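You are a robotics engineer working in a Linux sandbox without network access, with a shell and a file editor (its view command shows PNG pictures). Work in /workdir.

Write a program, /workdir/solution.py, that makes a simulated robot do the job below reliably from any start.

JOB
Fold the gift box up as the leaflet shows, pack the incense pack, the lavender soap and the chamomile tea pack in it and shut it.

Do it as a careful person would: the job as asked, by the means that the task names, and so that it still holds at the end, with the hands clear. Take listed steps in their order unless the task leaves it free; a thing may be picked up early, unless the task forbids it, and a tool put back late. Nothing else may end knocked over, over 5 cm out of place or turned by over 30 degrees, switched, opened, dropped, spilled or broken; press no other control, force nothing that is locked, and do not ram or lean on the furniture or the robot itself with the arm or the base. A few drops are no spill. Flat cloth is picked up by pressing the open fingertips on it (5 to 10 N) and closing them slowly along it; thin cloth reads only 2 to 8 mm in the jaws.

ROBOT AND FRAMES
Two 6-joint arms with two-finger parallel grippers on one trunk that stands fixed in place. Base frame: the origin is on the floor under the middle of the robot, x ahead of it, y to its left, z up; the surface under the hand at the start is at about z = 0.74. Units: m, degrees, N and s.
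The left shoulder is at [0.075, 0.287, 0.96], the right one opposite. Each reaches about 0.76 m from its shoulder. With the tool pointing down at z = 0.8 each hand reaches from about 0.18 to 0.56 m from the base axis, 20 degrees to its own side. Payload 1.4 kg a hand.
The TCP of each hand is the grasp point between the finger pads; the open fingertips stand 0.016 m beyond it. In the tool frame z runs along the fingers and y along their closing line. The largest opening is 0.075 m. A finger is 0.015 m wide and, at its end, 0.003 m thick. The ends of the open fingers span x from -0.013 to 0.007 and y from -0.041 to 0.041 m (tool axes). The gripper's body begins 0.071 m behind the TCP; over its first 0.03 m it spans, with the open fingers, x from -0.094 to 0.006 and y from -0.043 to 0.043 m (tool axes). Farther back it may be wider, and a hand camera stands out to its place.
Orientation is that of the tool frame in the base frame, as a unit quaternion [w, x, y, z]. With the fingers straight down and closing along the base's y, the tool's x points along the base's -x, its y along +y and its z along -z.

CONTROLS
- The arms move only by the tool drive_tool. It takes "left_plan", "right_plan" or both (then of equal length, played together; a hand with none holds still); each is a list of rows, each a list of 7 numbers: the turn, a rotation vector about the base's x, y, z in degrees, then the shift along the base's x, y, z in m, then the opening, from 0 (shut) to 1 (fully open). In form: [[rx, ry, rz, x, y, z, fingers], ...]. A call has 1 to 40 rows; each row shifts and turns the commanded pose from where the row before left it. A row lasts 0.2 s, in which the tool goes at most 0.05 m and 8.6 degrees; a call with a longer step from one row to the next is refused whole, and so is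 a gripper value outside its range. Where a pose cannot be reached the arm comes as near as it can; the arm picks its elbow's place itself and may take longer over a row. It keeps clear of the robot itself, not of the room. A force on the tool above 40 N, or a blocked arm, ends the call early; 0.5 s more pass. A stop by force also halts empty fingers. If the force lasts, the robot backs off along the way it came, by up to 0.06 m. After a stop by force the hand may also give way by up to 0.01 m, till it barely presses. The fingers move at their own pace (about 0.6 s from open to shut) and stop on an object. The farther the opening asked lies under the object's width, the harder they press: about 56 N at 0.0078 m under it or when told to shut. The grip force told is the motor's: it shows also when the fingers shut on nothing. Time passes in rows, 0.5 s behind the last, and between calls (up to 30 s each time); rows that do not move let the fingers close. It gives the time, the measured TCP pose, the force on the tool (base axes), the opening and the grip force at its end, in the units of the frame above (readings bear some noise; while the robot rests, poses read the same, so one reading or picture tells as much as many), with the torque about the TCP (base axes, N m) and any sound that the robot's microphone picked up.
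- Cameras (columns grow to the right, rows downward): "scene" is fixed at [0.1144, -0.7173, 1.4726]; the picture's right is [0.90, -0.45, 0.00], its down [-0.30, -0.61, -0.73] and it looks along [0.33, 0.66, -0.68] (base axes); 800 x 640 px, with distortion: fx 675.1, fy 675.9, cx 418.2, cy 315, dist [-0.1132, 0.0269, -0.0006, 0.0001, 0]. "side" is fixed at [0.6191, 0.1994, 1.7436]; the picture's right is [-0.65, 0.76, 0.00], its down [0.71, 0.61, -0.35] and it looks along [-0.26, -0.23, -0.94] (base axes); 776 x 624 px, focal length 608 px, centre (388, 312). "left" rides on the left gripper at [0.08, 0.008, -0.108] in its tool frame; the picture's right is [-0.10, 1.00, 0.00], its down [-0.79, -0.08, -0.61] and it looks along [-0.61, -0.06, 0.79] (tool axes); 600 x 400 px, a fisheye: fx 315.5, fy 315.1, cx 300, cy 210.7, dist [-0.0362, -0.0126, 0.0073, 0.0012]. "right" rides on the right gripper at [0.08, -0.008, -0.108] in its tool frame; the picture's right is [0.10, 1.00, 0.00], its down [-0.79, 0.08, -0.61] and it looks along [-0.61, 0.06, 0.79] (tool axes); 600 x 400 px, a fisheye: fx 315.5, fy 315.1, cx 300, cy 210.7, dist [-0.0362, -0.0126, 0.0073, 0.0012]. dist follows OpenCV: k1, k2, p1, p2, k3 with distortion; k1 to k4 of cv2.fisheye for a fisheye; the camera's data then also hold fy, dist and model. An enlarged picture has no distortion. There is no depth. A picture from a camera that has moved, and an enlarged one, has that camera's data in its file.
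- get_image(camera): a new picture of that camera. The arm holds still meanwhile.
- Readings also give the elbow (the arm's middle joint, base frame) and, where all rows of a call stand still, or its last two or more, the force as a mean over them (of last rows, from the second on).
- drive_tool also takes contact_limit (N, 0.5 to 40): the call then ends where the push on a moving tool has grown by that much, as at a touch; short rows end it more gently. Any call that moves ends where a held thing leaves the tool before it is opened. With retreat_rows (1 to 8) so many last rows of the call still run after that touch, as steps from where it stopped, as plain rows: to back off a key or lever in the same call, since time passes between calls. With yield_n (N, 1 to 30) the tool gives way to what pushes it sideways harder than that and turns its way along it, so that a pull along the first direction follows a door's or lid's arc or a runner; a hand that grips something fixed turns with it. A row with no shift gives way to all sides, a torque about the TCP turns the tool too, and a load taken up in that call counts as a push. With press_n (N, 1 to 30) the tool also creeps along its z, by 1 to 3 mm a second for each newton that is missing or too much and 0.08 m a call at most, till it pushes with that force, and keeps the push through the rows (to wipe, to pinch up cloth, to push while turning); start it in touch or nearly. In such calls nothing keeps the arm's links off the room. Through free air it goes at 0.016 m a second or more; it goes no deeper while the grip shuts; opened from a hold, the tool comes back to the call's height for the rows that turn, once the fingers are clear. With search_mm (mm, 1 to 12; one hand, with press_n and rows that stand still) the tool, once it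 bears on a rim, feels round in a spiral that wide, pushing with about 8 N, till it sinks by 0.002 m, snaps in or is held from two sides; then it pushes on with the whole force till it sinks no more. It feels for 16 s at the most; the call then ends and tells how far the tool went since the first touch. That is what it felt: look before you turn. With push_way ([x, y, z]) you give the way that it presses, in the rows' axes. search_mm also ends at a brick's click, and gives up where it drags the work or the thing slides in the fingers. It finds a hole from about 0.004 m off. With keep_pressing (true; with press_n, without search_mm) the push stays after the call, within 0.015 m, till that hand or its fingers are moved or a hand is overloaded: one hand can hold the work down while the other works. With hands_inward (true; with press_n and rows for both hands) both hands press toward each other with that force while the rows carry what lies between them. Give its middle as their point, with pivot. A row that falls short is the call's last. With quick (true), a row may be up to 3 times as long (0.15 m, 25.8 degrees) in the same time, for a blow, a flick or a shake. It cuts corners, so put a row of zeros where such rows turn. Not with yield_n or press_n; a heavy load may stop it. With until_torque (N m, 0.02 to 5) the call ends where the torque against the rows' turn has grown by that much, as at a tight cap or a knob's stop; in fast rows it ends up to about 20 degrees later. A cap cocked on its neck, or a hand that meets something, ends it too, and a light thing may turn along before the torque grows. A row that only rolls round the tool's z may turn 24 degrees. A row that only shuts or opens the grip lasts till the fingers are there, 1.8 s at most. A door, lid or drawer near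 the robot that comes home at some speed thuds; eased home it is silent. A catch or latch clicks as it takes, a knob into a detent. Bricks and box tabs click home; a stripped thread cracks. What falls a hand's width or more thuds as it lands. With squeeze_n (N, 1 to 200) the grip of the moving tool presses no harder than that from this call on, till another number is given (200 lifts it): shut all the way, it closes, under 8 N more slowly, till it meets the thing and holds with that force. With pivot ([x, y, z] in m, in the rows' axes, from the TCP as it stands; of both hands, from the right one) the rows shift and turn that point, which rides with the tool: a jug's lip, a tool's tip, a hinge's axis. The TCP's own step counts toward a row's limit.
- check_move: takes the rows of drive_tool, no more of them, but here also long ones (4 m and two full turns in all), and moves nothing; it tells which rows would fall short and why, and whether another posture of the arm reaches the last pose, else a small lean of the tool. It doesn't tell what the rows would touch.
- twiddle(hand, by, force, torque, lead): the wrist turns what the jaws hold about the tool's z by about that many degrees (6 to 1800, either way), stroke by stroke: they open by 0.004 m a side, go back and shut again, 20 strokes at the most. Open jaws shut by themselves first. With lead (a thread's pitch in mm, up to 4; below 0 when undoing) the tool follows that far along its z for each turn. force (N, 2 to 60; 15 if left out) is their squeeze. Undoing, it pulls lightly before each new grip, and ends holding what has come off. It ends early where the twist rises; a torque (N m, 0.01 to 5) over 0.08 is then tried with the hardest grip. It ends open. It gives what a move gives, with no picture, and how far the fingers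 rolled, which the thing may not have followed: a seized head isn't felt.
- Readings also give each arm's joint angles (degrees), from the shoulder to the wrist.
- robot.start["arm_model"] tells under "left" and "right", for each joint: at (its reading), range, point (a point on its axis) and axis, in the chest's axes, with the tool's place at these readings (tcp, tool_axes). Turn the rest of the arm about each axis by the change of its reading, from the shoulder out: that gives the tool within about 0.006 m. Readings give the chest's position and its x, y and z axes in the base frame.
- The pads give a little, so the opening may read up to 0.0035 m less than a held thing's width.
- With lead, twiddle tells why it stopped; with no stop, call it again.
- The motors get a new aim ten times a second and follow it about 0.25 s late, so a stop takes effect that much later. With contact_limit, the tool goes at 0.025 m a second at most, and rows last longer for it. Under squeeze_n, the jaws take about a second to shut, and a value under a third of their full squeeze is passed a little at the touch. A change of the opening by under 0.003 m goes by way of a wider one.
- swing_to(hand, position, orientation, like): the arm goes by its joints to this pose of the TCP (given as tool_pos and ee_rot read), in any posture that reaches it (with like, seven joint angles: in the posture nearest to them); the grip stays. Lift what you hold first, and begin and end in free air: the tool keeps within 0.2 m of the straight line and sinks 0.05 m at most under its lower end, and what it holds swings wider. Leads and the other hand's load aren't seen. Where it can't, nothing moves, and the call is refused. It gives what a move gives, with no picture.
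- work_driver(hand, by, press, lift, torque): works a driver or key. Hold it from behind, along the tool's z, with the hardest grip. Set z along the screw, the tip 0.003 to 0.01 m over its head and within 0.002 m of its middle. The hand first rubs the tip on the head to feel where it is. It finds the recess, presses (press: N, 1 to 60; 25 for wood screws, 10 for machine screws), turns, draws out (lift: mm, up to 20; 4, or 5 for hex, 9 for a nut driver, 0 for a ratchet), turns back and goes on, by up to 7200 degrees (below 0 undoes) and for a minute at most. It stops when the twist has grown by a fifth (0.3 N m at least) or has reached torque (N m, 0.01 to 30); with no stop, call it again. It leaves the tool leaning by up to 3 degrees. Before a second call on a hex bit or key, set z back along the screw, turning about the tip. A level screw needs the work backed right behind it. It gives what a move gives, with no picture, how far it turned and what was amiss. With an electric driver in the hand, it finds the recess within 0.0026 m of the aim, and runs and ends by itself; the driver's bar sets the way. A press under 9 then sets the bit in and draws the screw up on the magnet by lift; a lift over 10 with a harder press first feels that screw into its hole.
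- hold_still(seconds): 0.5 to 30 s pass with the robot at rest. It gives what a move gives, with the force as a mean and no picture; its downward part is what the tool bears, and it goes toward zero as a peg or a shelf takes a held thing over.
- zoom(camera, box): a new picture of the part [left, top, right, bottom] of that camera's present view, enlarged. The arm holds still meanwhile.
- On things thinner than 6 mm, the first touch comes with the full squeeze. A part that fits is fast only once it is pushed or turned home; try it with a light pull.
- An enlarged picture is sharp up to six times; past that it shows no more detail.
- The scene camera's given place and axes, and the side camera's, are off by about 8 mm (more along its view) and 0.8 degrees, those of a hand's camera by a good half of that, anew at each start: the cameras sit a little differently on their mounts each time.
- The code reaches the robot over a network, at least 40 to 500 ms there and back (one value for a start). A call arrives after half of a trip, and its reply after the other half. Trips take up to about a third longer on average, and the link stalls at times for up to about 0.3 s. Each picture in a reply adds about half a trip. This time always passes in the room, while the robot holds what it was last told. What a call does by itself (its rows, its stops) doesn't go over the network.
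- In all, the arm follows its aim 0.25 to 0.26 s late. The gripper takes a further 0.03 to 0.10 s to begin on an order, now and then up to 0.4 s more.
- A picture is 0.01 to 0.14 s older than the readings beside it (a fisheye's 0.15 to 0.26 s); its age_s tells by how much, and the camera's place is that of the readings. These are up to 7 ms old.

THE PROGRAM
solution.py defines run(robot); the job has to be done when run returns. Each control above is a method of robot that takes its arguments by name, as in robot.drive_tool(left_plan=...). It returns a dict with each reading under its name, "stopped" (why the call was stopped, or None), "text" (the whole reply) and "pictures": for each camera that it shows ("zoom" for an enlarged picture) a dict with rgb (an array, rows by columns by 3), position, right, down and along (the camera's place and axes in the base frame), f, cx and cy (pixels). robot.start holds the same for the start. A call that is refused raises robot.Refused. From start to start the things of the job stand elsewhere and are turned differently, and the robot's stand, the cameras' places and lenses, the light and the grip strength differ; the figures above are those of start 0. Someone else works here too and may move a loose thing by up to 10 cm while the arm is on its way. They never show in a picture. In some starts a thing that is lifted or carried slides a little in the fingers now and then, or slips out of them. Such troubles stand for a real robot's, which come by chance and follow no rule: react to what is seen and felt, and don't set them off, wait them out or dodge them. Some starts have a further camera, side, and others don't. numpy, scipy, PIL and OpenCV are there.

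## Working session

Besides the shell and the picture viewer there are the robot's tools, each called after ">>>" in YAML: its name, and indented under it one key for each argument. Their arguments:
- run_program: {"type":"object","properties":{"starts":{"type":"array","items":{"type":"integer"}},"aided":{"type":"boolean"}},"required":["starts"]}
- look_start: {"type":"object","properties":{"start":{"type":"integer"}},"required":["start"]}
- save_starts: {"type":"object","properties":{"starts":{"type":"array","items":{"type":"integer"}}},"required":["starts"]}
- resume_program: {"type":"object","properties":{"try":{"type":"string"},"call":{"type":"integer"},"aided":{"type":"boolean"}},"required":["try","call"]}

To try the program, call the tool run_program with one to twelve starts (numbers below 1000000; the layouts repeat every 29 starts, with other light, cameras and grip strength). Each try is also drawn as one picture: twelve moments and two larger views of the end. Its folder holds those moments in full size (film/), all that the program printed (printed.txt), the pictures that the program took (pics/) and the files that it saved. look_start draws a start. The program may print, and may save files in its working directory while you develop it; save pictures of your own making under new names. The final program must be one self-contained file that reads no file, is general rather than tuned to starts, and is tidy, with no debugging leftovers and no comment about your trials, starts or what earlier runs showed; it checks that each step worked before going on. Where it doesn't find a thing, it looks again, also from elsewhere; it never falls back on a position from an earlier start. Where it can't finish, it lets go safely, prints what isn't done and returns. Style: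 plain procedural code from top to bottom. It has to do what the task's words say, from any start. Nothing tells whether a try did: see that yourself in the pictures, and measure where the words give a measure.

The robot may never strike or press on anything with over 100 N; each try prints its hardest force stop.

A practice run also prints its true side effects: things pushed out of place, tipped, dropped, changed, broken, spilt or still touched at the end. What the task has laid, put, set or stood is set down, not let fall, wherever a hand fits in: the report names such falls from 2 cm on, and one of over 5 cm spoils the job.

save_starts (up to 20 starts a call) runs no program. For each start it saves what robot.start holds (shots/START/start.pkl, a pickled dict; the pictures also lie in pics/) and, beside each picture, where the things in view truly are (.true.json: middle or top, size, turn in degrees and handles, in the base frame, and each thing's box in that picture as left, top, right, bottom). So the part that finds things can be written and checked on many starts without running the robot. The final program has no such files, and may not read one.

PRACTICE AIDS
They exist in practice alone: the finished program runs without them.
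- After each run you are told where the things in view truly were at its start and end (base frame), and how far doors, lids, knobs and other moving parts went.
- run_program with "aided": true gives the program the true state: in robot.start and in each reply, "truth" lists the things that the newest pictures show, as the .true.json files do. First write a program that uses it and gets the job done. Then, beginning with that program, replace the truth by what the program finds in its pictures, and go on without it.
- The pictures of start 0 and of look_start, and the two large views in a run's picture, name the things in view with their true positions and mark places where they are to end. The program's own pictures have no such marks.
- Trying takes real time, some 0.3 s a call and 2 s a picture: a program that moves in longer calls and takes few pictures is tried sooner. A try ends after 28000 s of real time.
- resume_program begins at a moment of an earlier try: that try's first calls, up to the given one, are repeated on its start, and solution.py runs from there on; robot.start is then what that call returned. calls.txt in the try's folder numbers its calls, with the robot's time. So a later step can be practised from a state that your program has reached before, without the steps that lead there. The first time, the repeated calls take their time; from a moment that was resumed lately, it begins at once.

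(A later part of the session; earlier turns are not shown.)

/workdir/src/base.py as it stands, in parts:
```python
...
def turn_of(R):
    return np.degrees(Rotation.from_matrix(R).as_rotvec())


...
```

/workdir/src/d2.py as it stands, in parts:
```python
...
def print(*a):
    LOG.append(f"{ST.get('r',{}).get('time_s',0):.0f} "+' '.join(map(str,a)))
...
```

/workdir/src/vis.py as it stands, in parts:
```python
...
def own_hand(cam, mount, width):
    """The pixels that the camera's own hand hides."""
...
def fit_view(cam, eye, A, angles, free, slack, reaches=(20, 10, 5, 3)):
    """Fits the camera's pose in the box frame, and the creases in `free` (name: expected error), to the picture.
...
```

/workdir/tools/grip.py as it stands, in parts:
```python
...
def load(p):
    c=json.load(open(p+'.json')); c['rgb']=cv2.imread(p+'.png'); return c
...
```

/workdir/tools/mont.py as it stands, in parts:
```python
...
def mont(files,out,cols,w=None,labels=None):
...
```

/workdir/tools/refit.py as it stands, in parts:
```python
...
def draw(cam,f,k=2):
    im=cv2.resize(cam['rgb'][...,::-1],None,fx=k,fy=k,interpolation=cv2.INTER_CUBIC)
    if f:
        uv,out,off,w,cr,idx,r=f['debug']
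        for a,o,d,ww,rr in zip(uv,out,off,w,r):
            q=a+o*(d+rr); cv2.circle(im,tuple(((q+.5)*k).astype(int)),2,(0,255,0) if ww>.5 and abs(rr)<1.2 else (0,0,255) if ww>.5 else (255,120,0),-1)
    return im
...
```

```bash
cd /workdir; cat src/steps.py; cat src/g8.py; cat src/g9.py; cat mk.sh
```

```text
DRY=False
def earpinch(h,s=1):
    R=ori(90-5*s); f=-s; g=43; p=(92.9*s,-139.2)
    P=tip([*p,20],R,f,g); go(**{h:[tip([*p,60],R,f,g),P,2]}); see(h,quiet=True,move=True)
    for dx,dy in((0,0),(-1,-1),(1,-1),(-2,-2)):
        x,y=p[0]+dx*s,p[1]+dy
        P=tip([x,y,8],R,f,g); settle(h,P); see(h,slack=(3,1.5),reaches=(8,4,3),quiet=True); d,D=settle(h,tip([x,y,4.5],R,f,g),tol=.5); R1=D@R
        go(**{h:[tip(d+[x,y,-6],R1,f,g),2]},v=4,tag='down')
        q,Q=inbox(h)
        if (q+16*Q[:,2])[2]<1.8: break
        go(**{h:[tip(d+[x,y,9],R1,f,g),1]},v=6)
    r=go(**{h:[0.,3]},tag='pinch'); w=r[h+'_grip_width']*1000 if not DRY else 32
    if not 25<w<40: raise Abort()
    return w
def about(pose,point,rv,shift=(0,0,0),g=None):
    T=turn(rv); point=np.array(point,float); return point+T@(pose[0]-point)+shift,T@pose[1],pose[2] if g is None else g
def carry(h,x,y,yaw,lift=6):
    p,R=cmdbox(h); q,Q=inbox(h); go(**{h:[(q+[0,0,lift],R,0)]}); ST['o'][:2]=x,y; ST['B']=turn([0,0,yaw])
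    go(**{h:[(q+[0,0,lift],R,0),1,(p,R,0),2]},v=12,w=3,tag='carry')
def lean(s,t,R): return turn([0,-s*t,0])@R
def side_pose(s,a,R0,y,r,g=0,off=0,dz=0,tilt=None):
    c,n=np.cos(np.radians(a)),np.sin(np.radians(a))
    return tip([s*(91.6+r*c-off*n),y,1.4+r*n+off*c+dz],lean(s,a-90 if tilt is None else tilt,R0),0,g)
def first_roll(h='right',s=1,top=55):
    P=(*cmdbox(h),0); w=ST['r'][h+'_grip_width']*1000 if not DRY else 32.
    go(**{h:[about(P,[93,0,-4],[0,-s*a,0],[0,0,-4]) for a in np.linspace(0,top,5)[1:]]+[2]},tag='roll')
    go(**{h:[w+8.,2]},tag='open'); q,Q=cmdbox(h)
    go(**{h:[(q+[0,-15,18],Q,w+8),(q+[0,-35,25],Q,w+8),tip([110,-190,70],ori(90,0,30),g=50),tip([30,-230,140],ori(150),g=60)]},tag='off')

def hold(name,xy,heading,up,ang,g=0,off=0):
    z=turn([0,0,heading])@X; y=up*Z; R,t=panel_frames(ang)[name]
    return tip(R@np.array([*xy,off])+t,R@np.array([np.cross(y,z),y,z]).T,0,g)
def shifted(P,d,g=None): return P[0]+d,P[1],P[2] if g is None else g
def back(P,d,g=None): return shifted(P,-d*P[1][:,2],g)

FINGERS=np.array([(x,k*np.interp(z,[-33,-11,16],[15,6.5,2.3]),z) for z in np.arange(16,-33,-1.5) for k in(1,-1) for x in np.linspace(6.5,np.interp(z,[-33,-11,16],[-58,-34,-5.5]),6)])
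def touch(name,xy,ang,R,low=2.5,gap=0):
    """pose of the shut hand that touches the panel's outer face, its tip beside xy"""
    F,t=panel_frames({**ANG,**ang})[name]; P=(FINGERS-16*Z)@R.T@F+[*xy,0]; c=np.array(PANELS[name][3]); e=np.roll(c,-1,0)-c; d=P[:,None,:2]-c
    over=(e[:,0]*d[...,1]-e[:,1]*d[...,0]>=0).all(1)
    p=F@[*xy,-1.4-gap-P[over,2].max()]+t-16*R[:,2]; p[2]+=max(0,low-(p+FINGERS@R.T)[:,2].min())
    return p,R,0
OWN={'left':1,'right':-1}
def holder_ori(h): return ori(180,-15,-25*OWN[h])
def sink(h,p,force): return force*((W(p)[:2]-[60,300*OWN[h]])**2).sum()/1.05e5
def holder(h,x,y,force=13):
    depth=min(28,sink(h,[x,y,0],force))-4; R=holder_ori(h); go(**{h:[tip([x,y,70],R),tip([x,y,12],R)]},v=25); go(**{h:[tip([x,y,-depth],R),1]},v=8,tag='hold')
def unhold(h):
    p,R=inbox(h); go(**{h:[(p+[0,0,5],holder_ori(h),0),(p+[0,0,80],holder_ori(h),0)]},v=15)
def side_ori(h,s,incl,pitch=35): return turn([0,s*(90-incl),0])@ori(90*OWN[h],-pitch)
def on_side(h,s,a,r,g=0,dz=0,y=42):
    return tip([s*(91.6+r*np.cos(np.radians(a))),y*OWN[h],1.4+r*np.sin(np.radians(a))+dz],side_ori(h,s,a,28),0,g)
def place(x,y,yaw): ST['o'][:2]=x,y; ST['B']=turn([0,0,yaw])
def fold_side(s,goal,end,top=150):
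    n='side'+'+-'[s<0]; h='left'; roll=52 if s>0 else 50; incl=68 if s>0 else 75; r=20
    w=earpinch('right',s); P=(*cmdbox('right'),0)
    go(right=[about(P,[93*s,0,-4],[0,-a*s,0]) for a in np.linspace(0,roll,4)[1:]],w=4,tag='roll'); ANG[n]=roll
    d=35*np.sin(np.radians(incl-roll))/np.sin(np.radians(incl))*s*X; P=lambda r,g=44: shifted(on_side(h,s,incl,r,g),d)
    go(left=[shifted(P(62),[-20*s,10,15]),P(56),1],v=25)
    see(h,free={'side+':2,'side-':2,n:6},slack=(10,4))
    if ANG[n]<40: raise Abort()
    settle(h,P(50),tol=2,n=1); q,Q=cmdbox(h); go(left=[(q+P(r)[0]-inbox(h)[0],Q,44),1],v=12); settle(h,P(r),tol=2.5,n=2)
    go(left=[0.,3],tag='pinch'); go(right=[w+8.,2]); q,Q=cmdbox('right'); rr=go(left=[1],tag='mine')
    go(right=[(q+[0,-15,18],Q,w+8),(q+[0,-35,25],Q,w+8),tip([100*s,-190,70],ori(90,0,30*s),g=50),tip([-60,-230,110],ori(120),g=60)],tag='off')
    if not DRY and not 1<rr['left_grip_width']*1000<5: raise Abort()
    ST['o']+=ST['B']@d; ANG[n]=incl; see(h,free={n:3},slack=(6,3),move=True); q,Q=inbox(h); r=np.hypot(*((q+16*Q[:,2])[[0,2]]-[91.6*s,1.4])); print('r',round(r))
    go(left=on_side(h,s,90,r,0,3)); place(*goal); dz=-sink(h,[s*90,0,0],3); go(left=[on_side(h,s,90,r,0,3),1],v=12,w=3)
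    go(left=[on_side(h,s,a,r,0,dz) for a in np.linspace(90,top,7)]+[2],w=5,tag=f'to{top}'); wait(10)
    go(left=[on_side(h,s,b,r,0,dz/2) for b in np.linspace(top,88,5)[1:]]+[on_side(h,s,88,r,0,3)],w=6); place(*end)
    go(left=[on_side(h,s,88,r,0,3),1,on_side(h,s,88,r,0,-1),1,40.,2,on_side(h,s,90,75,40),1],v=12,w=3,tag='rel'); ANG[n]=85
    see(h,free={'side+':2,'side-':2,n:6},slack=(12,4),move=True)
def drag(x,y,yaw,force=6,free={}):
    R=ori(180,-10); at=lambda h,z: tip([0,20+85*OWN[h],z],R); G=np.array([x,y,740.])
    for _ in range(4):
        o,B=ST['o'].copy(),ST['B']; t=turn_of(turn([0,0,yaw])@B.T); ways={h:[] for h in HANDS}; D={h:4-sink(h,[0,20+85*OWN[h],0],force) for h in HANDS}
        if np.linalg.norm(G-o)<12 and abs(t[2])<7: break
        go(**{h:[at(h,70),at(h,12)] for h in HANDS}); go(**{h:[at(h,D[h]),1] for h in HANDS},v=8)
        for f in np.linspace(0,1,4)[1:]:
            for h in HANDS: ways[h].append(about(at(h,D[h]),[0,0,0],t*f,B.T@(G-o)*f*1.25+14*unit(B.T@(G-o))))
        go(**{h:ways[h]+[2] for h in HANDS},v=10,w=3); ST['o'],ST['B']=G.copy(),turn([0,0,yaw])
        go(**{h:[(inbox(h)[0]+[0,0,5],R,0),at(h,80),1] for h in HANDS},v=15)
        see('right',move=True,slack=(20,6),reaches=(40,20,10,5,3),free=free,quiet=True); print('dragged',truth(ST['r']))
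def stepA():
    go(**{h:[tip([0,75*OWN[h],90],holder_ori(h),g=75),2] for h in HANDS})
    for h in HANDS: calib(h); see(h)
    drag(340,-100,20)
    go(left=tip([20,130,130],ori(120,-15),g=54),right=[tip([60,-120,110],ori(120),g=60)])
def stepB():
    fold_side(1,(365,-100,11),(365,-100,0)); go(left=tip([0,110,130],ori(90,-25),g=54)); fold_side(-1,(350,-100,16),(372,-105,13))
def on_ear(n,a,away,g=0,z=29,skew=0):
    s=1 if n[-1]=='+' else -1; e=-1 if n[0]=='e' else 1; d=e*90+s*e*a; r=31 if away else 43
    return tip(np.array([s*92.6,e*78.3,z+(0 if away else 2)])+r*turn([0,0,d])@X,ori(d+180*away+s*e*skew),0,g)
def fold_ear(h,n,away,top=149,skew=0):
    a=ANG[n]; go(**{h:[on_ear(n,a,away,40,75,skew),on_ear(n,a,away,40,60,skew),1]},w=8)
    see(h,free={'side+':2,'side-':2,n:5},slack=(8,3)); a=ANG[n]
    go(**{h:[on_ear(n,a,away,40,58,skew),on_ear(n,a,away,40,29,skew),1]},v=15); r=go(**{h:[0.,3]},tag=n)
    if not DRY and not 1<r[h+'_grip_width']*1000<5: raise Abort()
    go(**{h:[on_ear(n,b,away) for b in np.linspace(a+skew,top,9)]+[2]},w=7,tag='turned'); wait(8)
    go(**{h:[on_ear(n,b,away) for b in np.linspace(top,85,4)[1:]]+[24.,2,on_ear(n,85,away,24,70)]},w=7,tag='rel'); ANG[n]=.59*top
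def stepC():
    for n in('ear+','ear-','rear+','rear-'): ANG[n]=-13
    go(left=[tip([0,150,120],ori(135,-15),g=60),tip([55,240,80],holder_ori('left'),g=60)]); holder('left',55,240,7)
    go(right=tip([60,-130,100],ori(200),g=40))
    fold_ear('right','ear+',0); fold_ear('right','ear-',1,skew=15)
    go(right=tip([-70,40,90],ori(250),g=40)); fold_ear('right','rear-',1)
    go(right=[tip([-20,-60,100],ori(180),g=40),tip([0,-140,80],holder_ori('right'))]); holder('right',0,-150,7); unhold('left')
    go(left=tip([70,150,90],ori(120),g=40)); fold_ear('left','rear+',0); unhold('right')
def tilt_pose(s,t,g=0,z=24,dz=0):
    return about(tip([s*92.3,-42,z],ori(90,-25),0,g),[0,-81.5,0],[t,0,0],[0,0,dz])
def stepD(s=1,top=55):
    h='right'; go(left=rest('left'),right=[tip([s*60,-80,110],ori(130),g=40),tilt_pose(s,0,40,62),1])
    see(h,free={'side+':2,'side-':2},slack=(8,3),move=True)
    go(right=[tilt_pose(s,0,40,58),tilt_pose(s,0,40),1],v=15); r=go(right=[0.,3],tag='side')
    if not DRY and not 1<r[h+'_grip_width']*1000<5: raise Abort()
    go(right=[tilt_pose(s,t,dz=-3) for t in np.linspace(0,top,6)]+[2],w=4,tag='tilt'); look('scene',[0,0,50],260); wait(5)
    go(right=[tilt_pose(s,t) for t in np.linspace(top,0,6)]+[1,40.,2,tilt_pose(s,0,40,70)],w=4,tag='rel'); ANG['front']=22
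def chain_pose(f,t,i,r,e,g,gap=3,dy=0):
    R,p=panel_frames({'front':f,'top':t,'inner':i})['inner']
    return tip(R@[0,-136.5-r,-1.4-gap]+p+[0,dy,0],ori(180,-10,90-e),1,g)
def cheat(): ANG.update(ST['now'])
def on_wall(z,g,roll=0,dy=0): return tip([0,-78.3+dy,z],ori(180,-10,roll),0,g)
def stepE():
    h='right'; cheat(); go(left=[tip([0,60,120],holder_ori('left'))],right=[tip([0,-130,130],ori(150),g=40),tip([-70,-150,120],ori(180,-25,15),g=60),1])
    holder('left',0,25,9); see(h,free={'front':3},slack=(10,3),move=True); f=ANG['front']
    go(right=[tip([0,-225,70],ori(180,-10,35)),shifted(chain_pose(f,0,0,28,55,0,18),[0,-35,0]),chain_pose(f,0,0,28,55,0,14),1],v=20,tag='under')
    for a in((40,5,5,26,55,0,2,3),(60,12,8,26,58,10,2,6),(78,15,10,28,62,35,2,9),(90,30,12,30,65,50,2,12),(90,50,25,32,65,54,0,10),(90,65,45,35,68,54,-2,6),(90,75,62,38,72,48,-4,2)):
        go(right=[chain_pose(*a),1],v=10,tag=str(a[0]+a[1]+a[2]))
    look('scene',[0,-60,30],150)
    go(right=[on_wall(2,34,10,4),on_wall(-12,30,3,2),1],v=6,w=4,tag='low'); unhold('left'); go(left=tip([0,200,150],holder_ori('left')))
    go(right=[on_wall(2,30),on_wall(3,14),0.,4],v=6,w=4,tag='shut'); look('scene',[0,-60,30],150)
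    go(right=[9.,2,14.,2,30.,2],tag='open')
    if not DRY and TRUE['inner']<80: raise Abort()
def lid_pose(b,l,y,gap=3,e=55):
    R,p=panel_frames({'back':b,'lid':l})['lid']
    return tip(R@[0,y,-1.4-gap]+p,ori(180,-10,e-90))
def stepF(top=50):
    P=lambda t: about(tip([0,-78.3,18],ori(180,-25)),[0,81.5,0],[-t,0,0],[0,0,-2])
    go(left=rest('left'),right=[(*P(0)[:2],30),0.,3],tag='wall')
    go(right=[P(t) for t in np.linspace(0,top,5)]+[1],w=4,tag='tilt'); wait(6); go(right=[P(t) for t in np.linspace(top,0,5)]+[1],w=4,tag='down'); ANG['back']=24; cheat()
    go(left=[tip([-60,230,200],ori(180,-25,-20),g=60),2]); see('left',free={'back':3},slack=(10,3)); b=ANG['back']
    go(left=[shifted(lid_pose(b,0,300,25),[0,55,70]),shifted(lid_pose(b,0,300,25),[0,50,0]),lid_pose(b,0,300,20),1],tag='under')
    go(left=[lid_pose(*a,300) for a in((35,3),(55,6),(75,12),(88,22),(90,35))]+[1],v=15,tag='up'); wait(6); look('scene',[0,60,80],260)
    go(left=[lid_pose(*a,300) for a in((75,25),(55,15))]+[shifted(lid_pose(55,15,300),[0,60,15])],v=20,tag='rel'); ANG.update(back=53,lid=11); cheat()
def fold_wing(s,top=140):
    h='left'; n='wing'+'+-'[s<0]; P=lambda a,g=0: hold(n,(s*113,244),-90-s*(8 if s>0 else 15),-s,{**ANG,n:a},g); cheat()
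    go(left=[back(P(0,44),62),back(P(0,44),45),1],w=8); see(h,free={'back':2,'lid':2},slack=(10,3))
    go(left=[back(P(0,44),40),P(0,44),1],v=15); r=go(left=[0.,3],tag=n)
    if not DRY and not 1<r[h+'_grip_width']*1000<5: raise Abort()
    go(left=[P(a) for a in np.linspace(0,top,9)]+[2],w=7,tag='turned'); wait(8); look('scene',[0,120,100],200)
    go(left=[P(a) for a in np.linspace(top,83,4)[1:]]+[24.,2,back(P(83,24),60)],w=7,tag='rel'); ANG[n]=82
def fold_flap(top=148):
    h='left'; P=lambda b,l,a,g=0: hold('flap',(0,302),-65,-1,{'back':b,'lid':l,'flap':a},g); cheat(); b,l=ANG['back'],ANG['lid']
    go(left=[back(P(b,l,0,44),60),back(P(b,l,0,44),45),1],w=8); see(h,free={'back':2,'lid':2},slack=(10,3)); b,l=ANG['back'],ANG['lid']
    go(left=[back(P(b,l,0,44),40),P(b,l,0,44),1],v=15); r=go(left=[0.,3],tag='flap')
    if not DRY and not 1<r[h+'_grip_width']*1000<5: raise Abort()
    go(right=[30.,2,on_wall(75,30),tip([0,-200,120],ori(180),g=30)])
    go(left=[P(b*f,l*f,top*.6*(1-f)) for f in(.75,.5,.25)],v=15,w=5); place(372,-75,-2)
    go(left=[P(b/4,l/4,top*.45),P(2,0,top*.6),P(0,0,top*.8),shifted(P(0,0,top),[0,0,-4]),2],v=15,w=5,tag='turned'); wait(9); look('scene',[0,200,40],200)
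    go(left=[P(5,5,top*.85),P(12,10,88),24.,2,back(P(12,10,88,24),60)],v=15,w=5,tag='rel'); ANG.update(back=13,lid=12,flap=88); cheat()
def stepG():
    fold_wing(1); fold_wing(-1); fold_flap()
def stepI():
    go(left=[tip([-60,230,200],ori(180,-25,-20),g=60)],right=[tip([-60,-90,130],ori(180,-25),g=40),2]); see('right',slack=(12,4),move=True); see('left',free={'back':2,'lid':2},slack=(10,3))
    go(right=[on_wall(75,40),on_wall(20,40),0.,3],tag='wall'); b,l=ANG['back'],ANG['lid']
    go(left=[shifted(lid_pose(b,l,258,25),[0,55,110]),shifted(lid_pose(b,l,258,25),[0,50,0]),lid_pose(b,l,258,20),1],tag='under')
    go(left=[lid_pose(a,a,258) for a in(25,35,45,55,62)]+[1],v=15,tag='up')
    go(right=[30.,2,on_wall(58,30),tip([0,-200,80],ori(180,0,20),g=30)])
    for a in(70,76,80,84,87,90): go(left=[lid_pose(a,a,255,0),1],v=8,tag=str(a)); a in(76,84) and look('scene',[0,0,40],170)
    go(left=[lid_pose(90,90,255,-10),1],v=8,tag='press'); look('scene',[0,0,40],170); wait(10)
    go(left=[lid_pose(90,90,255,15),1],v=3,tag='lift'); go(left=[lid_pose(90,90,255,70),1],tag='off'); wait(10); look('scene',[0,0,40],170)
def main():
    stepA(); stepB(); stepC(); stepD(); stepE(); stepF(); stepG(); stepI()
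def main():
    resumed(); h='left'; ANG.update({'side+':88,'side-':88}); GR[h]=0.
    see(h,free={'side+':2,'side-':2},slack=(12,4)); q,Q=inbox(h); r=(q+16*Q[:,2])[2]-1.4-3; print(r); place(360,-100,16)
    go(left=[on_side(h,-1,88,r,0,3),1,on_side(h,-1,88,r,0,-1),1,40.,2,on_side(h,-1,90,75,40),1],v=12,w=3,tag='rel')
    see(h,free={'side+':2,'side-':2},slack=(12,4),move=True)
    stepC(); stepD(); stepE()
#!/bin/bash
cat src/base.py src/vis.py src/d2.py src/steps.py src/$1.py > solution.py
```

```bash
cd /workdir; cat runs/051_start5/log.txt 2>/dev/null | cut -c1-220 | tail -70; ls runs/051_start5; cat tools/dry.py; cat tools/refit.py; cat tools/scan.py
```

```text
113 roll    r e[-2 -2 8] a2 F[-4 -0 3] T[ -2 -22 -1] w32.7 g57 tip[-109 -142  18] | box [372, -101, 742] y4 t0 side-51.3 ear--2.7
116  see l 77/104 rms0.44 d[-9. -4. -0.] t[0. 0. 6.] side+84.7(88) side-52.4(51)
120   lost 1 4 stopped in row 2 (right hand): the held thing left the tool; the comma
123 pinch   l e[11 -2 6] a4 F[1 0 2] T[ 14 -34 -11] w2.1 g57 tip[-104  39  29] | box [370, -102, 743] y4 t1 side-72.3 ear-0.4 front-1.3 back0.9 wing-0.8
126 mine    l e[11 -2 6] a3 F[1 2 2] T[ 11 -34 -7] w2.0 g57 tip[-105  39  28] | box [369, -100, 742] y5 t0 ear-1.6 front-0.4
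129 off     r e[ 1 2 -2] a1 F[ 3 -1 0] T[ 2 4 -5] w60.3 g0 tip[ -59 -228 108] | box [369, -100, 742] y5 t0 
129  see l 46/58 rms0.32 d[-5. -0. -0.] t[ 0. -0. -1.] side-76.2(72)
129 r 27
137 to150   l e[ 0 -6 15] a1 F[-1 2 6] T[ 24 -77 21] w3.1 g57 tip[-68 36 24] | box [353, -99, 743] y15 t1 side-144.3 ear--13.3 rear--14.0
148 wait box [352, -98, 744] y15 t2 side-148.9 ear--30.8 rear--31.4 back1.7
155 rel     l e[-5 2 -3] a2 F[ 1 -3 -2] T[ 4 -3 2] w40.0 g0 tip[-97 44 73] | box [367, -101, 741] y12 t0 side-88.6 ear--14.6 rear--15.0 back0.0
155  see l 81/92 rms0.22 d[5. 0. 0.] t[-0. -0. -0.] side+84.9(88) side-83.7(89)
162 hold    l e[-2 -2 6] a2 F[-2 2 7] T[ 7 -1 0] w0.0 g44 tip[ 53 238  2] | box [368, -102, 742] y11 t0 
169  see r 82/87 rms0.38 d[ 2.  3. -0.] t[0. 0. 1.] side+84.3(88) side-83.7(89) ear+-14.9(-13)
174 ear+    r e[0 1 1] a1 F[0 0 2] T[-6 0 3] w2.1 g57 tip[ 104 -119  32] | box [369, -103, 742] y12 t0 ear+-14.6 back-0.8
180 turned  r e[ 1 0 -1] a1 F[ 3 -0 1] T[13 -6 14] w2.1 g57 tip[ 72 -41 30] | box [365, -103, 743] y11 t1 side+90.1 ear+147.0 back0.8
189 wait box [365, -103, 743] y11 t1 
193 rel     r e[-1 1 -3] a1 F[ 1 -0 -1] T[ 2 -3 -1] w24.0 g0 tip[ 48 -81 69] | box [365, -104, 742] y10 t0 side+88.4 ear+87.0 back-0.2
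197  see r 70/78 rms0.43 d[ 3. -3.  1.] t[-1.  0.  1.] side+84.6(88) side-83.4(89) ear--14.6(-15)
201 ear-    r e[ 1 0 -1] a1 F[-0 1 1] T[ 0 -4 -1] w2.2 g57 tip[ -99 -108  28] | box [359, -105, 742] y9 t0 side-89.5 ear-1.7 front0.5
207 turned  r e[1 4 4] a1 F[1 3 4] T[-25 12 -9] w2.2 g57 tip[-76 -48 33] | box [362, -105, 744] y10 t2 side-91.0 ear-148.8 front1.5 back-3.5 lid1.1 flap1.0
216 wait box [362, -105, 744] y10 t1 
220 rel     r e[ 0 0 -3] a1 F[ 1 1 -2] T[ 2 -8 0] w24.2 g0 tip[-62 -81 67] | box [362, -105, 742] y10 t0 side-88.8 ear-88.3 back-0.7
226  see r 85/98 rms0.42 d[-8. -3. -7.] t[-1.  3.  1.] side+84.7(88) side-86.5(89) rear--14.9(-15)
230 rear-   r e[ 2 -1 -1] a1 F[-0 -0 0] T[ 1 -1 -1] w1.9 g58 tip[-99 107 28] | box [363, -106, 742] y10 t0 side-89.9
236 turned  r e[ 2 0 -4] a0 F[ 1 1 -2] T[0 0 0] w1.9 g56 tip[-75 52 25] | box [365, -106, 743] y10 t1 side-88.2 rear-148.8 back-1.9
245 wait box [365, -106, 743] y10 t1 
250 rel     r e[ 3 -1 -5] a1 F[ 0 -1 -0] T[ 1 -2 0] w23.8 g0 tip[-59 80 65] | box [369, -106, 742] y11 t0 rear-88.5 back-0.4 lid0.3
256 hold    r e[ 3 -0 3] a0 F[-1 -0 3] T[-5 5 -5] w0.0 g43 tip[  2 -150  -0] | box [369, -106, 742] y11 t0 front0.0
263  see l 72/80 rms0.37 d[-2. 13.  0.] t[0. 1. 0.] side+84.1(88) side-86.5(88) rear+-12.4(-13)
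268 rear+   l e[-3 0 -1] a1 F[0 1 0] T[-15  9  1] w2.0 g57 tip[ 99 121 30] | box [369, -106, 742] y11 t0 side+89.2 rear+-11.2
274 turned  l e[-3 -0 -0] a1 F[ 1 -2 1] T[29 1 1] w2.0 g57 tip[67 41 31] | box [369, -105, 743] y12 t1 side+90.3 rear+148.9 front-4.6 top0.8 inner1.8 back1.3
283 wait box [369, -105, 743] y12 t1 
287 rel     l e[-4 1 -7] a1 F[-1 0 -2] T[-5 -1 -3] w24.2 g0 tip[46 83 65] | box [369, -105, 742] y12 t0 side+88.6 rear+87.4 front-1.4 inner0.7 back0.3
293  see r 16/24 rms0.43 d[-1.  6. -1.] t[ 1. -1. -2.] side+84.2(89) side-86.4(88)
298 side    r e[2 1 0] a1 F[-1 -0 -0] T[ 5 2 -2] w2.2 g57 tip[ 94 -41 24] | box [371, -105, 742] y12 t0 side+89.9
302 tilt    r e[-4 1 3] a3 F[-1 1 3] T[-18 42 -6] w2.4 g57 tip[ 87 -77 46] | box [378, -141, 812] y12 t55 side+92.0 ear-87.4 ear+88.5 front49.4 top3.5 inner1.7 back-1.7
308 wait box [378, -141, 812] y12 t54 
314 rel     r e[ 1 -1 -6] a1 F[-2 -2 -1] T[ 1 -3 5] w39.8 g0 tip[ 93 -43 64] | box [372, -108, 741] y11 t0 side+88.7 ear+87.0 front25.5 top1.3 back0.0
322 hold    l e[ 2 -12 21] a4 F[-0 3 7] T[ 8 2 -4] w0.0 g44 tip[ 2 12 4] | box [379, -118, 741] y11 t0 front24.7
322  see r 89/103 rms0.40 d[10.  3.  3.] t[-1. -4.  2.] front23.9(25)
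326 under   r e[ 1 -1 -5] a1 F[ 2 -2 -0] T[-3 3 -1] w0.0 g44 tip[  1 -165  15] | box [379, -118, 741] y11 t0 
328 50      r e[ 2 -4 -6] a0 F[ 2 -2 -1] T[ 6 -4 -2] w0.0 g44 tip[  2 -143  48] | box [379, -118, 741] y11 t0 front43.6 top4.0 inner3.4
330 80      r e[ 3 -8 -7] a1 F[-4 2 -0] T[-7 4 -4] w9.7 g0 tip[  3 -123  65] | box [379, -118, 741] y11 t0 front61.6 top5.5 inner4.7
332 103     r e[ 4 -9 -6] a1 F[ 2 -2 -1] T[-1 3 2] w34.6 g0 tip[  6 -104  69] | box [379, -118, 741] y11 t0 ear-89.2 ear+89.1 front84.7
334 132     r e[ 4 -17 -4] a3 F[ 0 -5 2] T[ 5 -0 7] w49.8 g0 tip[ 6 -89 65] | box [379, -118, 741] y11 t0 ear-90.2 ear+90.2 front90.6 top23.5 inner12.3
336 165     r e[ 6 -14  1] a3 F[-0 -4 3] T[-1 8 6] w53.7 g0 tip[ 8 -75 53] | box [379, -118, 741] y11 t0 top55.8
337 200     r e[ 7 -3 5] a1 F[ 1 -1 3] T[ 7 10 3] w53.7 g0 tip[ 9 -64 35] | box [379, -118, 741] y11 t0 side-89.1 top86.4 inner9.8
339 227     r e[8 5 9] a3 F[0 0 5] T[11 7 0] w48.2 g1 tip[ 9 -65 23] | box [379, -118, 741] y11 t0 side-90.0 side+90.0 top98.1 inner15.0
342 low     r e[11 4 12] a2 F[-6 -0 8] T[ 3 -2 11] w30.4 g5 tip[ 11 -71 -0] | box [379, -120, 741] y11 t0 front89.2 top96.8 inner56.0
342   lost 3 7 stopped in row 4 (right hand): the held thing left the tool; the comma
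350 shut    r e[ 4 -0 -0] a1 F[1 0 0] T[0 5 0] w8.5 g49 tip[ 4 -78  3] | box [373, -117, 742] y10 t0 rear-87.8 front89.9 top71.6 inner108.6
354 open    r e[ 2 -0 0] a0 F[ 0 0 -0] T[3 1 2] w30.3 g0 tip[ 3 -79  3] | box [372, -118, 742] y10 t0 top69.6
356 wall    l e[-1 -1 1] a1 F[-0 -1 0] T[-1 3 4] w75.0 g0 tip[ 8 462 225] r e[-0 -0 -2] a0 F[ 2 -1 1] T[16 12 1] w8.5 g57 tip[ -0 -79 14] | box [372, -119, 743] y10 t1 inner110.8
361 tilt    r e[8 4 5] a4 F[-1 -1 2] T[ 29 -19  3] w8.5 g58 tip[ 8 -3 137] | box [365, -81, 805] y9 t48 back46.0 lid2.1
368 wait box [365, -81, 805] y10 t48 
372 down    r e[-1 0 1] a0 F[-0 1 0] T[ 2 9 -4] w8.4 g57 tip[ -1 -78 17] | box [370, -117, 744] y11 t1 top68.8 back18.0
375  see l 100/103 rms0.37 d[-4. -8.  0.] t[0. 0. 0.] back16.5(18)
379 under   l e[1 1 1] a0 F[ 0 2 -0] T[-3 4 0] w0.1 g44 tip[ 1 298 44] | box [370, -119, 744] y11 t1 lid-0.8 wing+1.0
386 up      l e[-3 4 2] a1 F[-0 4 -1] T[ -1  1 -13] w0.1 g44 tip[ -3 -9 193] | box [371, -120, 744] y10 t1 lid31.7 flap2.0
393 wait box [371, -120, 744] y10 t1 
397 rel     l e[ 1 -3 2] a0 F[ 1 -0 1] T[ 1 -1 4] w0.1 g43 tip[ 1 228 216] | box [370, -120, 744] y10 t1 rear+88.4 lid14.3
400  see l 46/55 rms0.42 d[-1. -2. -1.] t[ 2. -1.  1.] back52.7(18) lid14.4(14)
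404 wing+   l e[-1 -1 4] a1 F[ 2 -1 1] T[-0 4 1] w1.8 g57 tip[112 154 149] | box [370, -120, 744] y10 t1 lid16.3 wing+-0.2
410 turned  l e[0 0 2] a1 F[ 1 -1 0] T[-5 6 13] w1.8 g57 tip[ 68 140 153] | box [370, -120, 743] y9 t1 lid18.1 wing+137.2 flap0.9
419 wait box [370, -120, 743] y9 t1 
424 rel     l e[-1 0 -1] a1 F[-6 6 -2] T[-9 -8 2] w23.7 g0 tip[ 90 147 212] | box [370, -120, 743] y10 t1 lid14.3 wing+81.4
428  see l 31/46 rms0.38 d[-5. -4.  0.] t[-0.  1.  1.] back52.4(18) lid14.1(14)
433 wing-   l e[-2 -1 4] a0 F[-0 -0 1] T[-0 -2 0] w0.3 g44 tip[-115 156 148] | box [370, -120, 743] y10 t1 inner111.5
433 ABORT
calls.txt
film
film.png
log.pkl
log.txt
pics
printed.txt
solution.py
import sys,pickle,json,glob,io,contextlib
sys.path.insert(0,'/workdir/tools')
from col import *
s=int(sys.argv[1]); d=pickle.load(open(f'/workdir/shots/{s}/start.pkl','rb'))
d['truth']=json.load(open(f'/workdir/shots/{s}/pics/000_scene.true.json'))['things']
if len(sys.argv)>2:
    b=d['truth'][0]; b['centre']=[float(sys.argv[2]),float(sys.argv[3]),.741]; b['yaw']=float(sys.argv[4])
out=sys.stdout
class Fake:
    class Refused(Exception): pass
    start=d; n=0
    def __init__(s):
        s.P={h:[np.array(d[h+'_tool_pos']),Rot.from_quat(np.array(d[h+'_ee_rot'])[[1,2,3,0]]).as_matrix(),1.] for h in SG}
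    def reply(s):
        r=dict(d); r['text']='time_s'; r['stopped']=None
        for h,(p,R,g) in s.P.items():
            r[h+'_tool_pos']=list(p); r[h+'_ee_rot']=list(Rot.from_matrix(R).as_quat()[[3,0,1,2]]); r[h+'_grip_width']=g*.075
        return r
    def drive_tool(s,**kw):
        s.n+=1; n=len(kw.get('left_plan',kw.get('right_plan'))); wa=(1,);wp=(1,);wj=(999,);wt=(1,)
        for i in range(n):
            A={}
            for h in SG:
                P=s.P[h]
                if h+'_plan' in kw:
                    r=kw[h+'_plan'][i]; P[0]=P[0]+r[3:6]; P[1]=Rot.from_rotvec(np.radians(r[:3])).as_matrix()@P[1]; P[2]=r[6]
                p=P[0].copy(); low=min((p+P[1]@[x,y*P[2],.016])[2] for x in(.0065,-.0055) for y in(.0375,-.0375)); p[2]+=max(0,.74-low)
                q,m=aik(h,p,P[1]); wj=min(wj,(round(m),h,i,q.round().tolist())); A[h]=placed(h,q,P[2]*.075,2)
                wp=min(wp,dist(A[h],PLATE)+(h,i))
                wt=min(wt,min(((a.V@R.T+p)[:,2].min()-.74,a.name,h,i) for a,p,R in A[h] if a.name[0]!='f' or a.name[-1] in'23'))
            wa=min(wa,dist(A['left'],A['right'])+(i,))
        msg=''
        if wj[0]<5: msg+=f' joints {wj}'
        if wa[0]<.018: msg+=f' arms {wa[0]*1000:.0f} {wa[1:]}'
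        if wp[0]<.012: msg+=f' plate {wp[0]*1000:.0f} {wp[1:]}'
        if wt[0]<.006: msg+=f' table {wt[0]*1000:.0f} {wt[1:]}'
        if msg: print('call',s.n,'after',buf.getvalue().strip().split('\n')[-1][:8],msg,file=out)
        return s.reply()
    def __getattr__(s,k):
        def f(**kw):
            s.n+=1; return s.reply()
        return f
ns={}; exec(open('/workdir/solution.py').read(),ns); buf=io.StringIO()
ns['see']=lambda *a,**k: None; ns['cheat']=lambda: None; ns['print']=print; ns['calib']=lambda h: None; ns['DRY']=True; ns['look']=lambda *a,**k: None
with contextlib.redirect_stdout(buf): ns['init'](Fake()); ns['main']()
print('dry ok',buf.getvalue()[-6:])
import sys,pickle,glob
exec(open('/workdir/src/base.py').read()+open('/workdir/src/vis.py').read())
sys.path.insert(0,'/workdir/tools'); from mont import mont
np.set_printoptions(suppress=True,precision=1,linewidth=200)
def draw(cam,f,k=2):
    im=cv2.resize(cam['rgb'][...,::-1],None,fx=k,fy=k,interpolation=cv2.INTER_CUBIC)
    if f:
        uv,out,off,w,cr,idx,r=f['debug']
        for a,o,d,ww,rr in zip(uv,out,off,w,r):
            q=a+o*(d+rr); cv2.circle(im,tuple(((q+.5)*k).astype(int)),2,(0,255,0) if ww>.5 and abs(rr)<1.2 else (0,0,255) if ww>.5 else (255,120,0),-1)
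    return im
if __name__=='__main__':
    d=sorted(glob.glob(f'/workdir/runs/{sys.argv[1]}*'))[-1]; L=pickle.load(open(d+'/log.pkl','rb')); ims=[]
    for i in eval(sys.argv[2]):
        e=L[i]; cam=e['cam']; c,A=e['mount']; p,R=e['p'],e['R']; cam['hidden']=own_hand(cam,e['mount'],e['read'][e['h']+'_grip_width']*1000)
        f=fit_view(cam,p+R@c,R@A,e.get('ang0',e['ang']),e.get('free',{}),(*e.get('slack',(8,3)),p),e.get('reaches',(20,10,5,3))); ims.append(draw(cam,f))
        if f: R1=f['A']@A.T; print(i,f['good'],f['seen'],round(f['rms'],2),f['eye']-R1@c-p,turn_of(R1@R.T),f['spread'],{n:(round(f['angles'][n],1),e['true'].get(n,0)) for n in e.get('free',{})})
    mont(ims,'/workdir/v/a.jpg',min(len(ims),2) if len(ims)<5 else 3,760 if len(ims)<5 else 600,list(eval(sys.argv[2])))
"""scan.py 'code' 'grid' : dry-runs code for each box pose (cx,cy,yaw) in grid, prints worst margins"""
import sys,pickle,json,io,contextlib,itertools
sys.path.insert(0,'/workdir/tools')
from col import *
from multiprocessing import Pool
d0=pickle.load(open('/workdir/shots/5/start.pkl','rb')); d0['truth']=json.load(open('/workdir/shots/5/pics/000_scene.true.json'))['things']
class Fake:
    class Refused(Exception): pass
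    def __init__(s,d,buf):
        s.start=d; s.buf=buf; s.n=0; s.w={k:(99,) for k in('joint','arms','plate','table')}; s.skip=1
        s.P={h:[np.array(d[h+'_tool_pos']),Rot.from_quat(np.array(d[h+'_ee_rot'])[[1,2,3,0]]).as_matrix(),1.] for h in SG}
    def reply(s):
        r=dict(s.start); r['text']='time_s'; r['stopped']=None
        for h,(p,R,g) in s.P.items():
            r[h+'_tool_pos']=list(p); r[h+'_ee_rot']=list(Rot.from_matrix(R).as_quat()[[3,0,1,2]]); r[h+'_grip_width']=g*.075
        return r
    def drive_tool(s,**kw):
        s.n+=1; n=len(kw.get('left_plan',kw.get('right_plan')))
        def note(k,v,*a): s.w[k]=min(s.w[k],(round(v),s.n,*a))
        for i in range(n):
            A={}; mv=0
            for h in SG:
                P=s.P[h]
                if h+'_plan' in kw:
                    r=kw[h+'_plan'][i]; P[0]=P[0]+r[3:6]; P[1]=Rot.from_rotvec(np.radians(r[:3])).as_matrix()@P[1]; P[2]=r[6]
            if s.n<=s.skip or (n-1-i)%3: continue
            for h in SG:
                P=s.P[h]; p=P[0].copy(); low=min((p+P[1]@[x,y*P[2],.016])[2] for x in(.0065,-.0055) for y in(.0375,-.0375)); p[2]+=max(0,.74-low)
                q,m=aik(h,p,P[1]); A[h]=placed(h,q,P[2]*.075,2)
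                if h+'_plan' not in kw: continue
                note('joint',m,h[0],' '.join(str(int(v)) for v in q)); e=dist(A[h],PLATE,.03); note('plate',e[0]*1000,h[0],e[1])
                note('table',min((a.V@R.T+p)[:,2].min()-.74 for a,p,R in A[h] if a.name[0]!='f' or a.name[-1] in'23')*1000,h[0])
            e=dist(A['left'],A['right'],.03); note('arms',e[0]*1000,e[1],e[2])
        return s.reply()
    def __getattr__(s,k):
        def f(**kw): return s.reply()
        return f
def one(b):
    d=dict(d0); d['truth']=[{**d0['truth'][0],'centre':[b[0]/1000,b[1]/1000,.741],'yaw':b[2]}]
    ns={}; exec(open('/workdir/solution.py').read(),ns); buf=io.StringIO()
    ns['see']=lambda *a,**k: None; ns['calib']=lambda h: None; ns['DRY']=True; ns['cheat']=lambda: None; ns['look']=ns['zoom']=lambda *a,**k: None; ns['B']=b
    F=Fake(d,buf)
    with contextlib.redirect_stdout(buf): ns['init'](F); exec(sys.argv[1],ns)
    w=F.w; return min(w['joint'][0],w['arms'][0]-5,w['plate'][0]),b,w
if __name__=='__main__':
    res=sorted(Pool(2).map(one,list(itertools.product(*eval(sys.argv[2])))),key=lambda t:-t[0])
    for m,b,w in res[:int(sys.argv[3]) if len(sys.argv)>3 else 5]: print(m,b,*[f"{k}{v}".replace("'","").replace(', ',',') for k,v in w.items()])
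```

```bash
cd /workdir; tail -30 runs/051_start5/calls.txt | cut -c1-200; cat tools/opt2.py; cat src/arm.py; cat tools/col.py
```

```text
137 341.8 s drive_tool
138 343.2 s drive_tool
139 345.0 s drive_tool
140 347.2 s drive_tool
141 350.2 s drive_tool
142 350.6 s zoom
143 353.5 s drive_tool
144 356.2 s drive_tool
145 360.7 s drive_tool
146 367.5 s hold_still
147 371.9 s drive_tool
148 375.4 s drive_tool
149 375.7 s get_image
150 379.3 s drive_tool
151 386.3 s drive_tool
152 393.1 s hold_still
153 393.4 s zoom
154 397.4 s drive_tool
155 399.7 s drive_tool
156 400.0 s get_image
157 402.2 s drive_tool
158 404.1 s drive_tool
159 410.3 s drive_tool
160 419.1 s hold_still
161 419.5 s zoom
162 423.9 s drive_tool
163 428.2 s drive_tool
164 428.5 s get_image
165 430.6 s drive_tool
166 432.6 s drive_tool
import sys,itertools; sys.path.insert(0,'/workdir/tools')
from col import *
for f in('base','vis','d2','steps'): exec(open(f'/workdir/src/{f}.py').read())
print=say
def world(pose,box):
    B=turn([0,0,box[2]]); return (np.array([box[0],box[1],740.])+B@pose[0])/1000,B@pose[1],pose[2]/1000
def jm(h,pose,box):
    p,R,g=world(pose,box); return aik(h,p,R)[1]
def parts(h,pose,box):
    p,R,g=world(pose,box); return placed(h,aik(h,p,R)[0],g,2)
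def plate(h,pose,box): return dist(parts(h,pose,box),PLATE)[0]*1000
def table(h,pose,box): return min((a.V@R.T+p)[:,2].min()-.74 for a,p,R in parts(h,pose,box) if a.name[0]!='f' or a.name[-1] in'23')*1000
def apart(pl,pr,box): return dist(parts('left',pl,box),parts('right',pr,box))[0]*1000
def best(name,f,grid,n=6):
    res=[]
    for b in itertools.product(*grid):
        r=f(*b)
        if r is not None: res.append((round(min(r)),b,np.round(r).astype(int).tolist()))
    res.sort(key=lambda t:-t[0]); print(name); [print('  ',r) for r in res[:n]]
def blank_pts(ang):
    F=panel_frames(ang); return np.vstack([np.c_[np.array(o),np.zeros(len(o))]@F[n][0].T+F[n][1] for n,(_,_,_,o) in PANELS.items()])
def blank_clear(P,box):
    Q=P@turn([0,0,box[2]]).T+[box[0],box[1],0]; hi=Q[:,2]>55
    return (Q[hi,0].min()-155 if hi.any() else 99),555-Q[:,0].max()
import numpy as np
from scipy.spatial.transform import Rotation as Rot
def Rz(a): c,s=np.cos(a),np.sin(a); return np.array([[c,-s,0],[s,c,0],[0,0,1.]])
def Ry(a): c,s=np.cos(a),np.sin(a); return np.array([[c,0,s],[0,1.,0],[-s,0,c]])
def Rx(a): c,s=np.cos(a),np.sin(a); return np.array([[1.,0,0],[0,c,-s],[0,s,c]])
SG={'left':1,'right':-1}
LO=np.array([-148,-88,2,-88,2,-118.]);HI=np.array([173,118,175,88,178,118.])
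DOWN=np.diag([-1.,1,-1])
def frames(h,q):
    """link frames (origin,R); at q=[0,0,90,90,90,0] all R=I (tool: DOWN)"""
    s=SG[h]; a=np.radians(np.array(q)-[0,0,90,90,90,0])
    R1=Rz(-s*a[0]); p1=np.array([.06,.3*s,.96])
    R2=R1@Ry(a[1]); p2=p1+R1@[.02,0,0]
    R3=R2@Ry(a[2]); p3=p2+R2@[0,0,.264]
    R4=R3@Ry(a[3]); p4=p3+R3@[.245,0,.06]
    R5=R4@Rx(s*a[4]); p5=p4+R4@[0,0,-.074]
    R6=R5@Rz(s*a[5]); p6=p5+R6@[-.044,0,-.1663]
    return [(p1,R1),(p2,R2),(p3,R3),(p4,R4),(p5,R5),(p6,R6@DOWN)]
def aik(h,p,R):
    s=SG[h]; w=p-R@np.array([.044,0,.1663])
    d=w-[.06,.3*s,.96]; a0=np.arctan2(d[1],d[0]); R1=Rz(a0)
    z=R1.T@R[:,2]
    pit=np.arctan2(-z[0],-z[2]); a4=np.arcsin(np.clip(z[1],-1,1))
    e=R1.T@d-[.02,0,0]-Ry(pit)@[0,0,-.074]
    l1,l2=.264,np.hypot(.245,.06); r=np.hypot(e[0],e[2])
    c=(r*r-l1*l1-l2*l2)/(2*l1*l2); out=max(0,r-(l1+l2))
    b=np.arccos(np.clip(c,-1,1))
    a1=np.arctan2(e[0],e[2])-np.arctan2(l2*np.sin(b),l1+l2*np.cos(b))
    a2=b-np.arctan2(.245,.06)
    a3=pit-a1-a2
    M=(R1@Ry(pit)@Rx(a4)).T@R@DOWN
    a5=np.arctan2(M[1,0],M[0,0])
    q=np.degrees([-s*a0,a1,a2,a3,s*a4,s*a5])+[0,0,90,90,90,0]
    marg=min((q-LO).min(),(HI-q).min(),np.degrees(b)-12)
    return q,marg-out*1000
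import numpy as np,sys
sys.path.insert(0,'/workdir/tools')
from geo import *
class Part:
    def __init__(s,P,name,step=.012):
        H=ConvexHull(P); eq=np.unique(H.equations.round(5),axis=0); s.eq=eq; s.name=name; s.V=P[H.vertices]
        E=set()
        for i,t in enumerate(H.simplices):
            for k in range(3):
                if np.abs(H.equations[i]-H.equations[H.neighbors[i,k]]).max()>1e-4: E.add(tuple(sorted((t[(k+1)%3],t[(k+2)%3]))))
        pts=[s.V]
        for a,b in E:
            n=int(np.linalg.norm(P[a]-P[b])/step)
            if n: pts.append(P[a]+np.arange(1,n+1)[:,None]/(n+1)*(P[b]-P[a]))
        s.P=np.vstack(pts); s.c=s.V.mean(0); s.r=np.linalg.norm(s.V-s.c,axis=1).max()
LN=['','up','fore','wr','roll','hand','f+','f-']
PARTS=[[Part(P,f'{LN[i]}{j}') for j,P in enumerate(L)] for i,L in enumerate(LINK+[finger(1,0),finger(-1,0)])]
def placed(h,q,w,first=1):
    F=frames(h,q); p,R=F[-1]; F=F+[(p+R[:,1]*w/2,R),(p-R[:,1]*w/2,R)]
    return [(a,p,R) for (p,R),L in list(zip(F,PARTS))[first:] for a in L]
def pd(A,B):
    def one(A,B):
        a,p,R=A;b,q,S=B
        P=(a.P@R.T+p-q)@S
        return (P@b.eq[:,:3].T+b.eq[:,3]).max(1).min()
    return min(one(A,B),one(B,A))
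def dist(LA,LB,cap=.06):
    best=(cap,'','')
    ca=np.array([p+R@a.c for a,p,R in LA]);cb=np.array([p+R@a.c for a,p,R in LB])
    lb=np.linalg.norm(ca[:,None]-cb[None],axis=2)-np.array([a.r for a,_,_ in LA])[:,None]-np.array([a.r for a,_,_ in LB])[None]
    for k in np.argsort(lb.ravel()):
        a,b=divmod(k,len(LB))
        if lb[a,b]>best[0]: break
        d=pd(LA[a],LB[b])
        if d<best[0]: best=(d,LA[a][0].name,LB[b][0].name)
    return best
PLATE=[(Part(box([-150,155],[-400,400],[740,875]),'plate',.03),np.zeros(3),np.eye(3))]
```

```bash
cd /workdir; cat > w/ms.py <<'E'
import sys,pickle,itertools,time
sys.path.insert(0,'/workdir/tools')
from refit import *
L=pickle.load(open('/workdir/runs/051_start5/log.pkl','rb')); ims=[]
for i in(-2,-1):
    e=L[i]; cam=e['cam']; c,A=e['mount']; p,R=e['p'],e['R']; cam['hidden']=own_hand(cam,e['mount'],e['read'][e['h']+'_grip_width']*1000)
    print(e['ang'],p)
    res=[]; t=time.time()
    for b,l in itertools.product((-8,-4,0,4,8),(-4,0,4)):
        a={**e['ang']}; a['back']+=b; a['lid']+=l
        f=fit_view(cam,p+R@c,R@A,a,{'back':4,'lid':3},(10,3,p),(20,10,5,3))
        if f:
            R1=f['A']@A.T; res.append((f['good'],b,l,f)); print(b,l,f['good'],f['seen'],round(f['rms'],2),f['eye']-R1@c-p,turn_of(R1@R.T),round(f['angles']['back'],1),round(f['angles']['lid'],1))
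    print(time.time()-t)
    ims.append(draw(cam,max(res,key=lambda t:t[0])[3]))
mont(ims,'/workdir/v/a.jpg',2,760,[0,1])
E
python3 w/ms.py
```

```text
{'side+': 89.7, 'side-': 89.7, 'ear+': 89.7, 'ear-': 89.7, 'rear+': 88.4, 'rear-': 88.4, 'front': 90.2, 'top': 68.9, 'inner': 111.2, 'back': 53, 'flap': 1.5, 'lid': 14.3} [121.8 177.8 205.9]
-8 -4 72 90 0.53 [ 2.3  3.8 -0.7] [1.1 0.3 0.5] 47.0 11.3
-8 0 69 89 0.49 [ 2.1  5.9 -0.6] [1.  0.5 0.7] 45.0 13.2
-8 4 66 90 0.47 [ 2.2  8.  -0.4] [0.9 0.8 0.9] 42.9 15.2
-4 -4 72 89 0.51 [ 2.3  1.5 -0.7] [1.3 0.2 0.5] 48.6 10.1
-4 0 69 89 0.45 [ 2.3  3.5 -0.6] [1.3 0.5 0.7] 46.6 12.1
-4 4 46 54 0.45 [-1.1  2.8 -0.3] [ 1.1 -0.7  0.8] 48.7 18.1
0 -4 76 88 0.53 [ 2.5 -1.4 -0.9] [1.7 0.1 0.4] 50.4 8.8
0 0 48 57 0.44 [-1.2 -1.7 -0.6] [ 1.5 -0.9  0.8] 52.4 14.8
0 4 34 39 0.44 [ 0.4  3.  -0.3] [ 1.2 -0.1  0.9] 52.1 17.9
4 -4 40 47 0.42 [ 0.4 -1.2  0. ] [0.1 0.1 0.8] 56.0 10.3
4 0 22 25 0.44 [ 0.5  0.4 -0. ] [ 0.1 -0.1  0.6] 57.0 14.3
4 4 24 28 0.42 [ 2.  -2.9  0.2] [-0.1  0.5  0.7] 54.8 17.3
8 -4 27 30 0.36 [ 0.5  0.4 -0. ] [ 0.1 -0.1  0.6] 61.0 10.3
8 0 26 34 0.31 [ 3.1  1.6 -0.2] [1.4 0.4 0.4] 58.6 13.3
8 4 14 22 0.47 [ 6.6 -0.1  0.1] [ 0.1  0.4 -0.5] 60.5 18.1
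2.672045946121216
{'side+': 89.6, 'side-': 89.7, 'ear+': 89.6, 'ear-': 89.6, 'rear+': 88.4, 'rear-': 88.4, 'front': 90.1, 'top': 68.7, 'inner': 111.4, 'back': np.float64(52.737679193787194), 'flap': 0.8, 'lid': 14.3, 'wing+': 81.4} [-130.3  177.5  202.8]
-8 -4 71 88 0.54 [-5.6 -7.6  0.9] [-1.4  1.   1.1] 45.0 11.8
-8 0 70 88 0.47 [-5.6 -6.3  0.9] [-1.4  0.9  1. ] 43.0 13.9
-8 4 66 87 0.46 [-6.  -5.9  0.9] [-0.9  0.5  0.8] 40.8 16.4
-4 -4 63 85 0.44 [ -5.9 -10.4   0.7] [-0.9  0.9  1.1] 46.6 10.6
-4 0 69 87 0.52 [-5.9 -8.7  1.1] [-1.   0.8  1. ] 44.5 12.9
-4 4 45 59 0.56 [ -3.2 -12.1   0.2] [-0.9  1.6  0.8] 45.9 17.8
0 -4 32 46 0.5 [-4.1 -2.5  0.1] [-0.4  0.9  0.5] 52.7 10.3
0 0 34 47 0.5 [-4.1 -2.4  0.1] [-0.4  1.   0.6] 52.8 14.4
0 4 25 33 0.42 [-5.4 -0.4  0. ] [-0.1  0.3  0.4] 53.1 18.5
4 -4 35 52 0.5 [-4.6 -6.4  0.4] [-1.3  0.9  0.7] 56.3 10.2
4 0 31 37 0.61 [-4.7  0.3 -0. ] [-0.   0.2  0.1] 57.0 14.5
4 4 28 33 0.58 [-5.   0.1  0. ] [-0.   0.1  0.1] 56.9 18.4
8 -4 31 37 0.54 [-4.5  0.2 -0. ] [0.  0.3 0.1] 60.9 10.4
8 0 30 42 0.34 [-5.  -3.7  0.4] [-1.2  0.1  0.2] 60.8 14.3
8 4 22 37 0.36 [-4.9 -3.7  0.4] [-1.2  0.   0.1] 61.0 18.4
2.256829023361206
```

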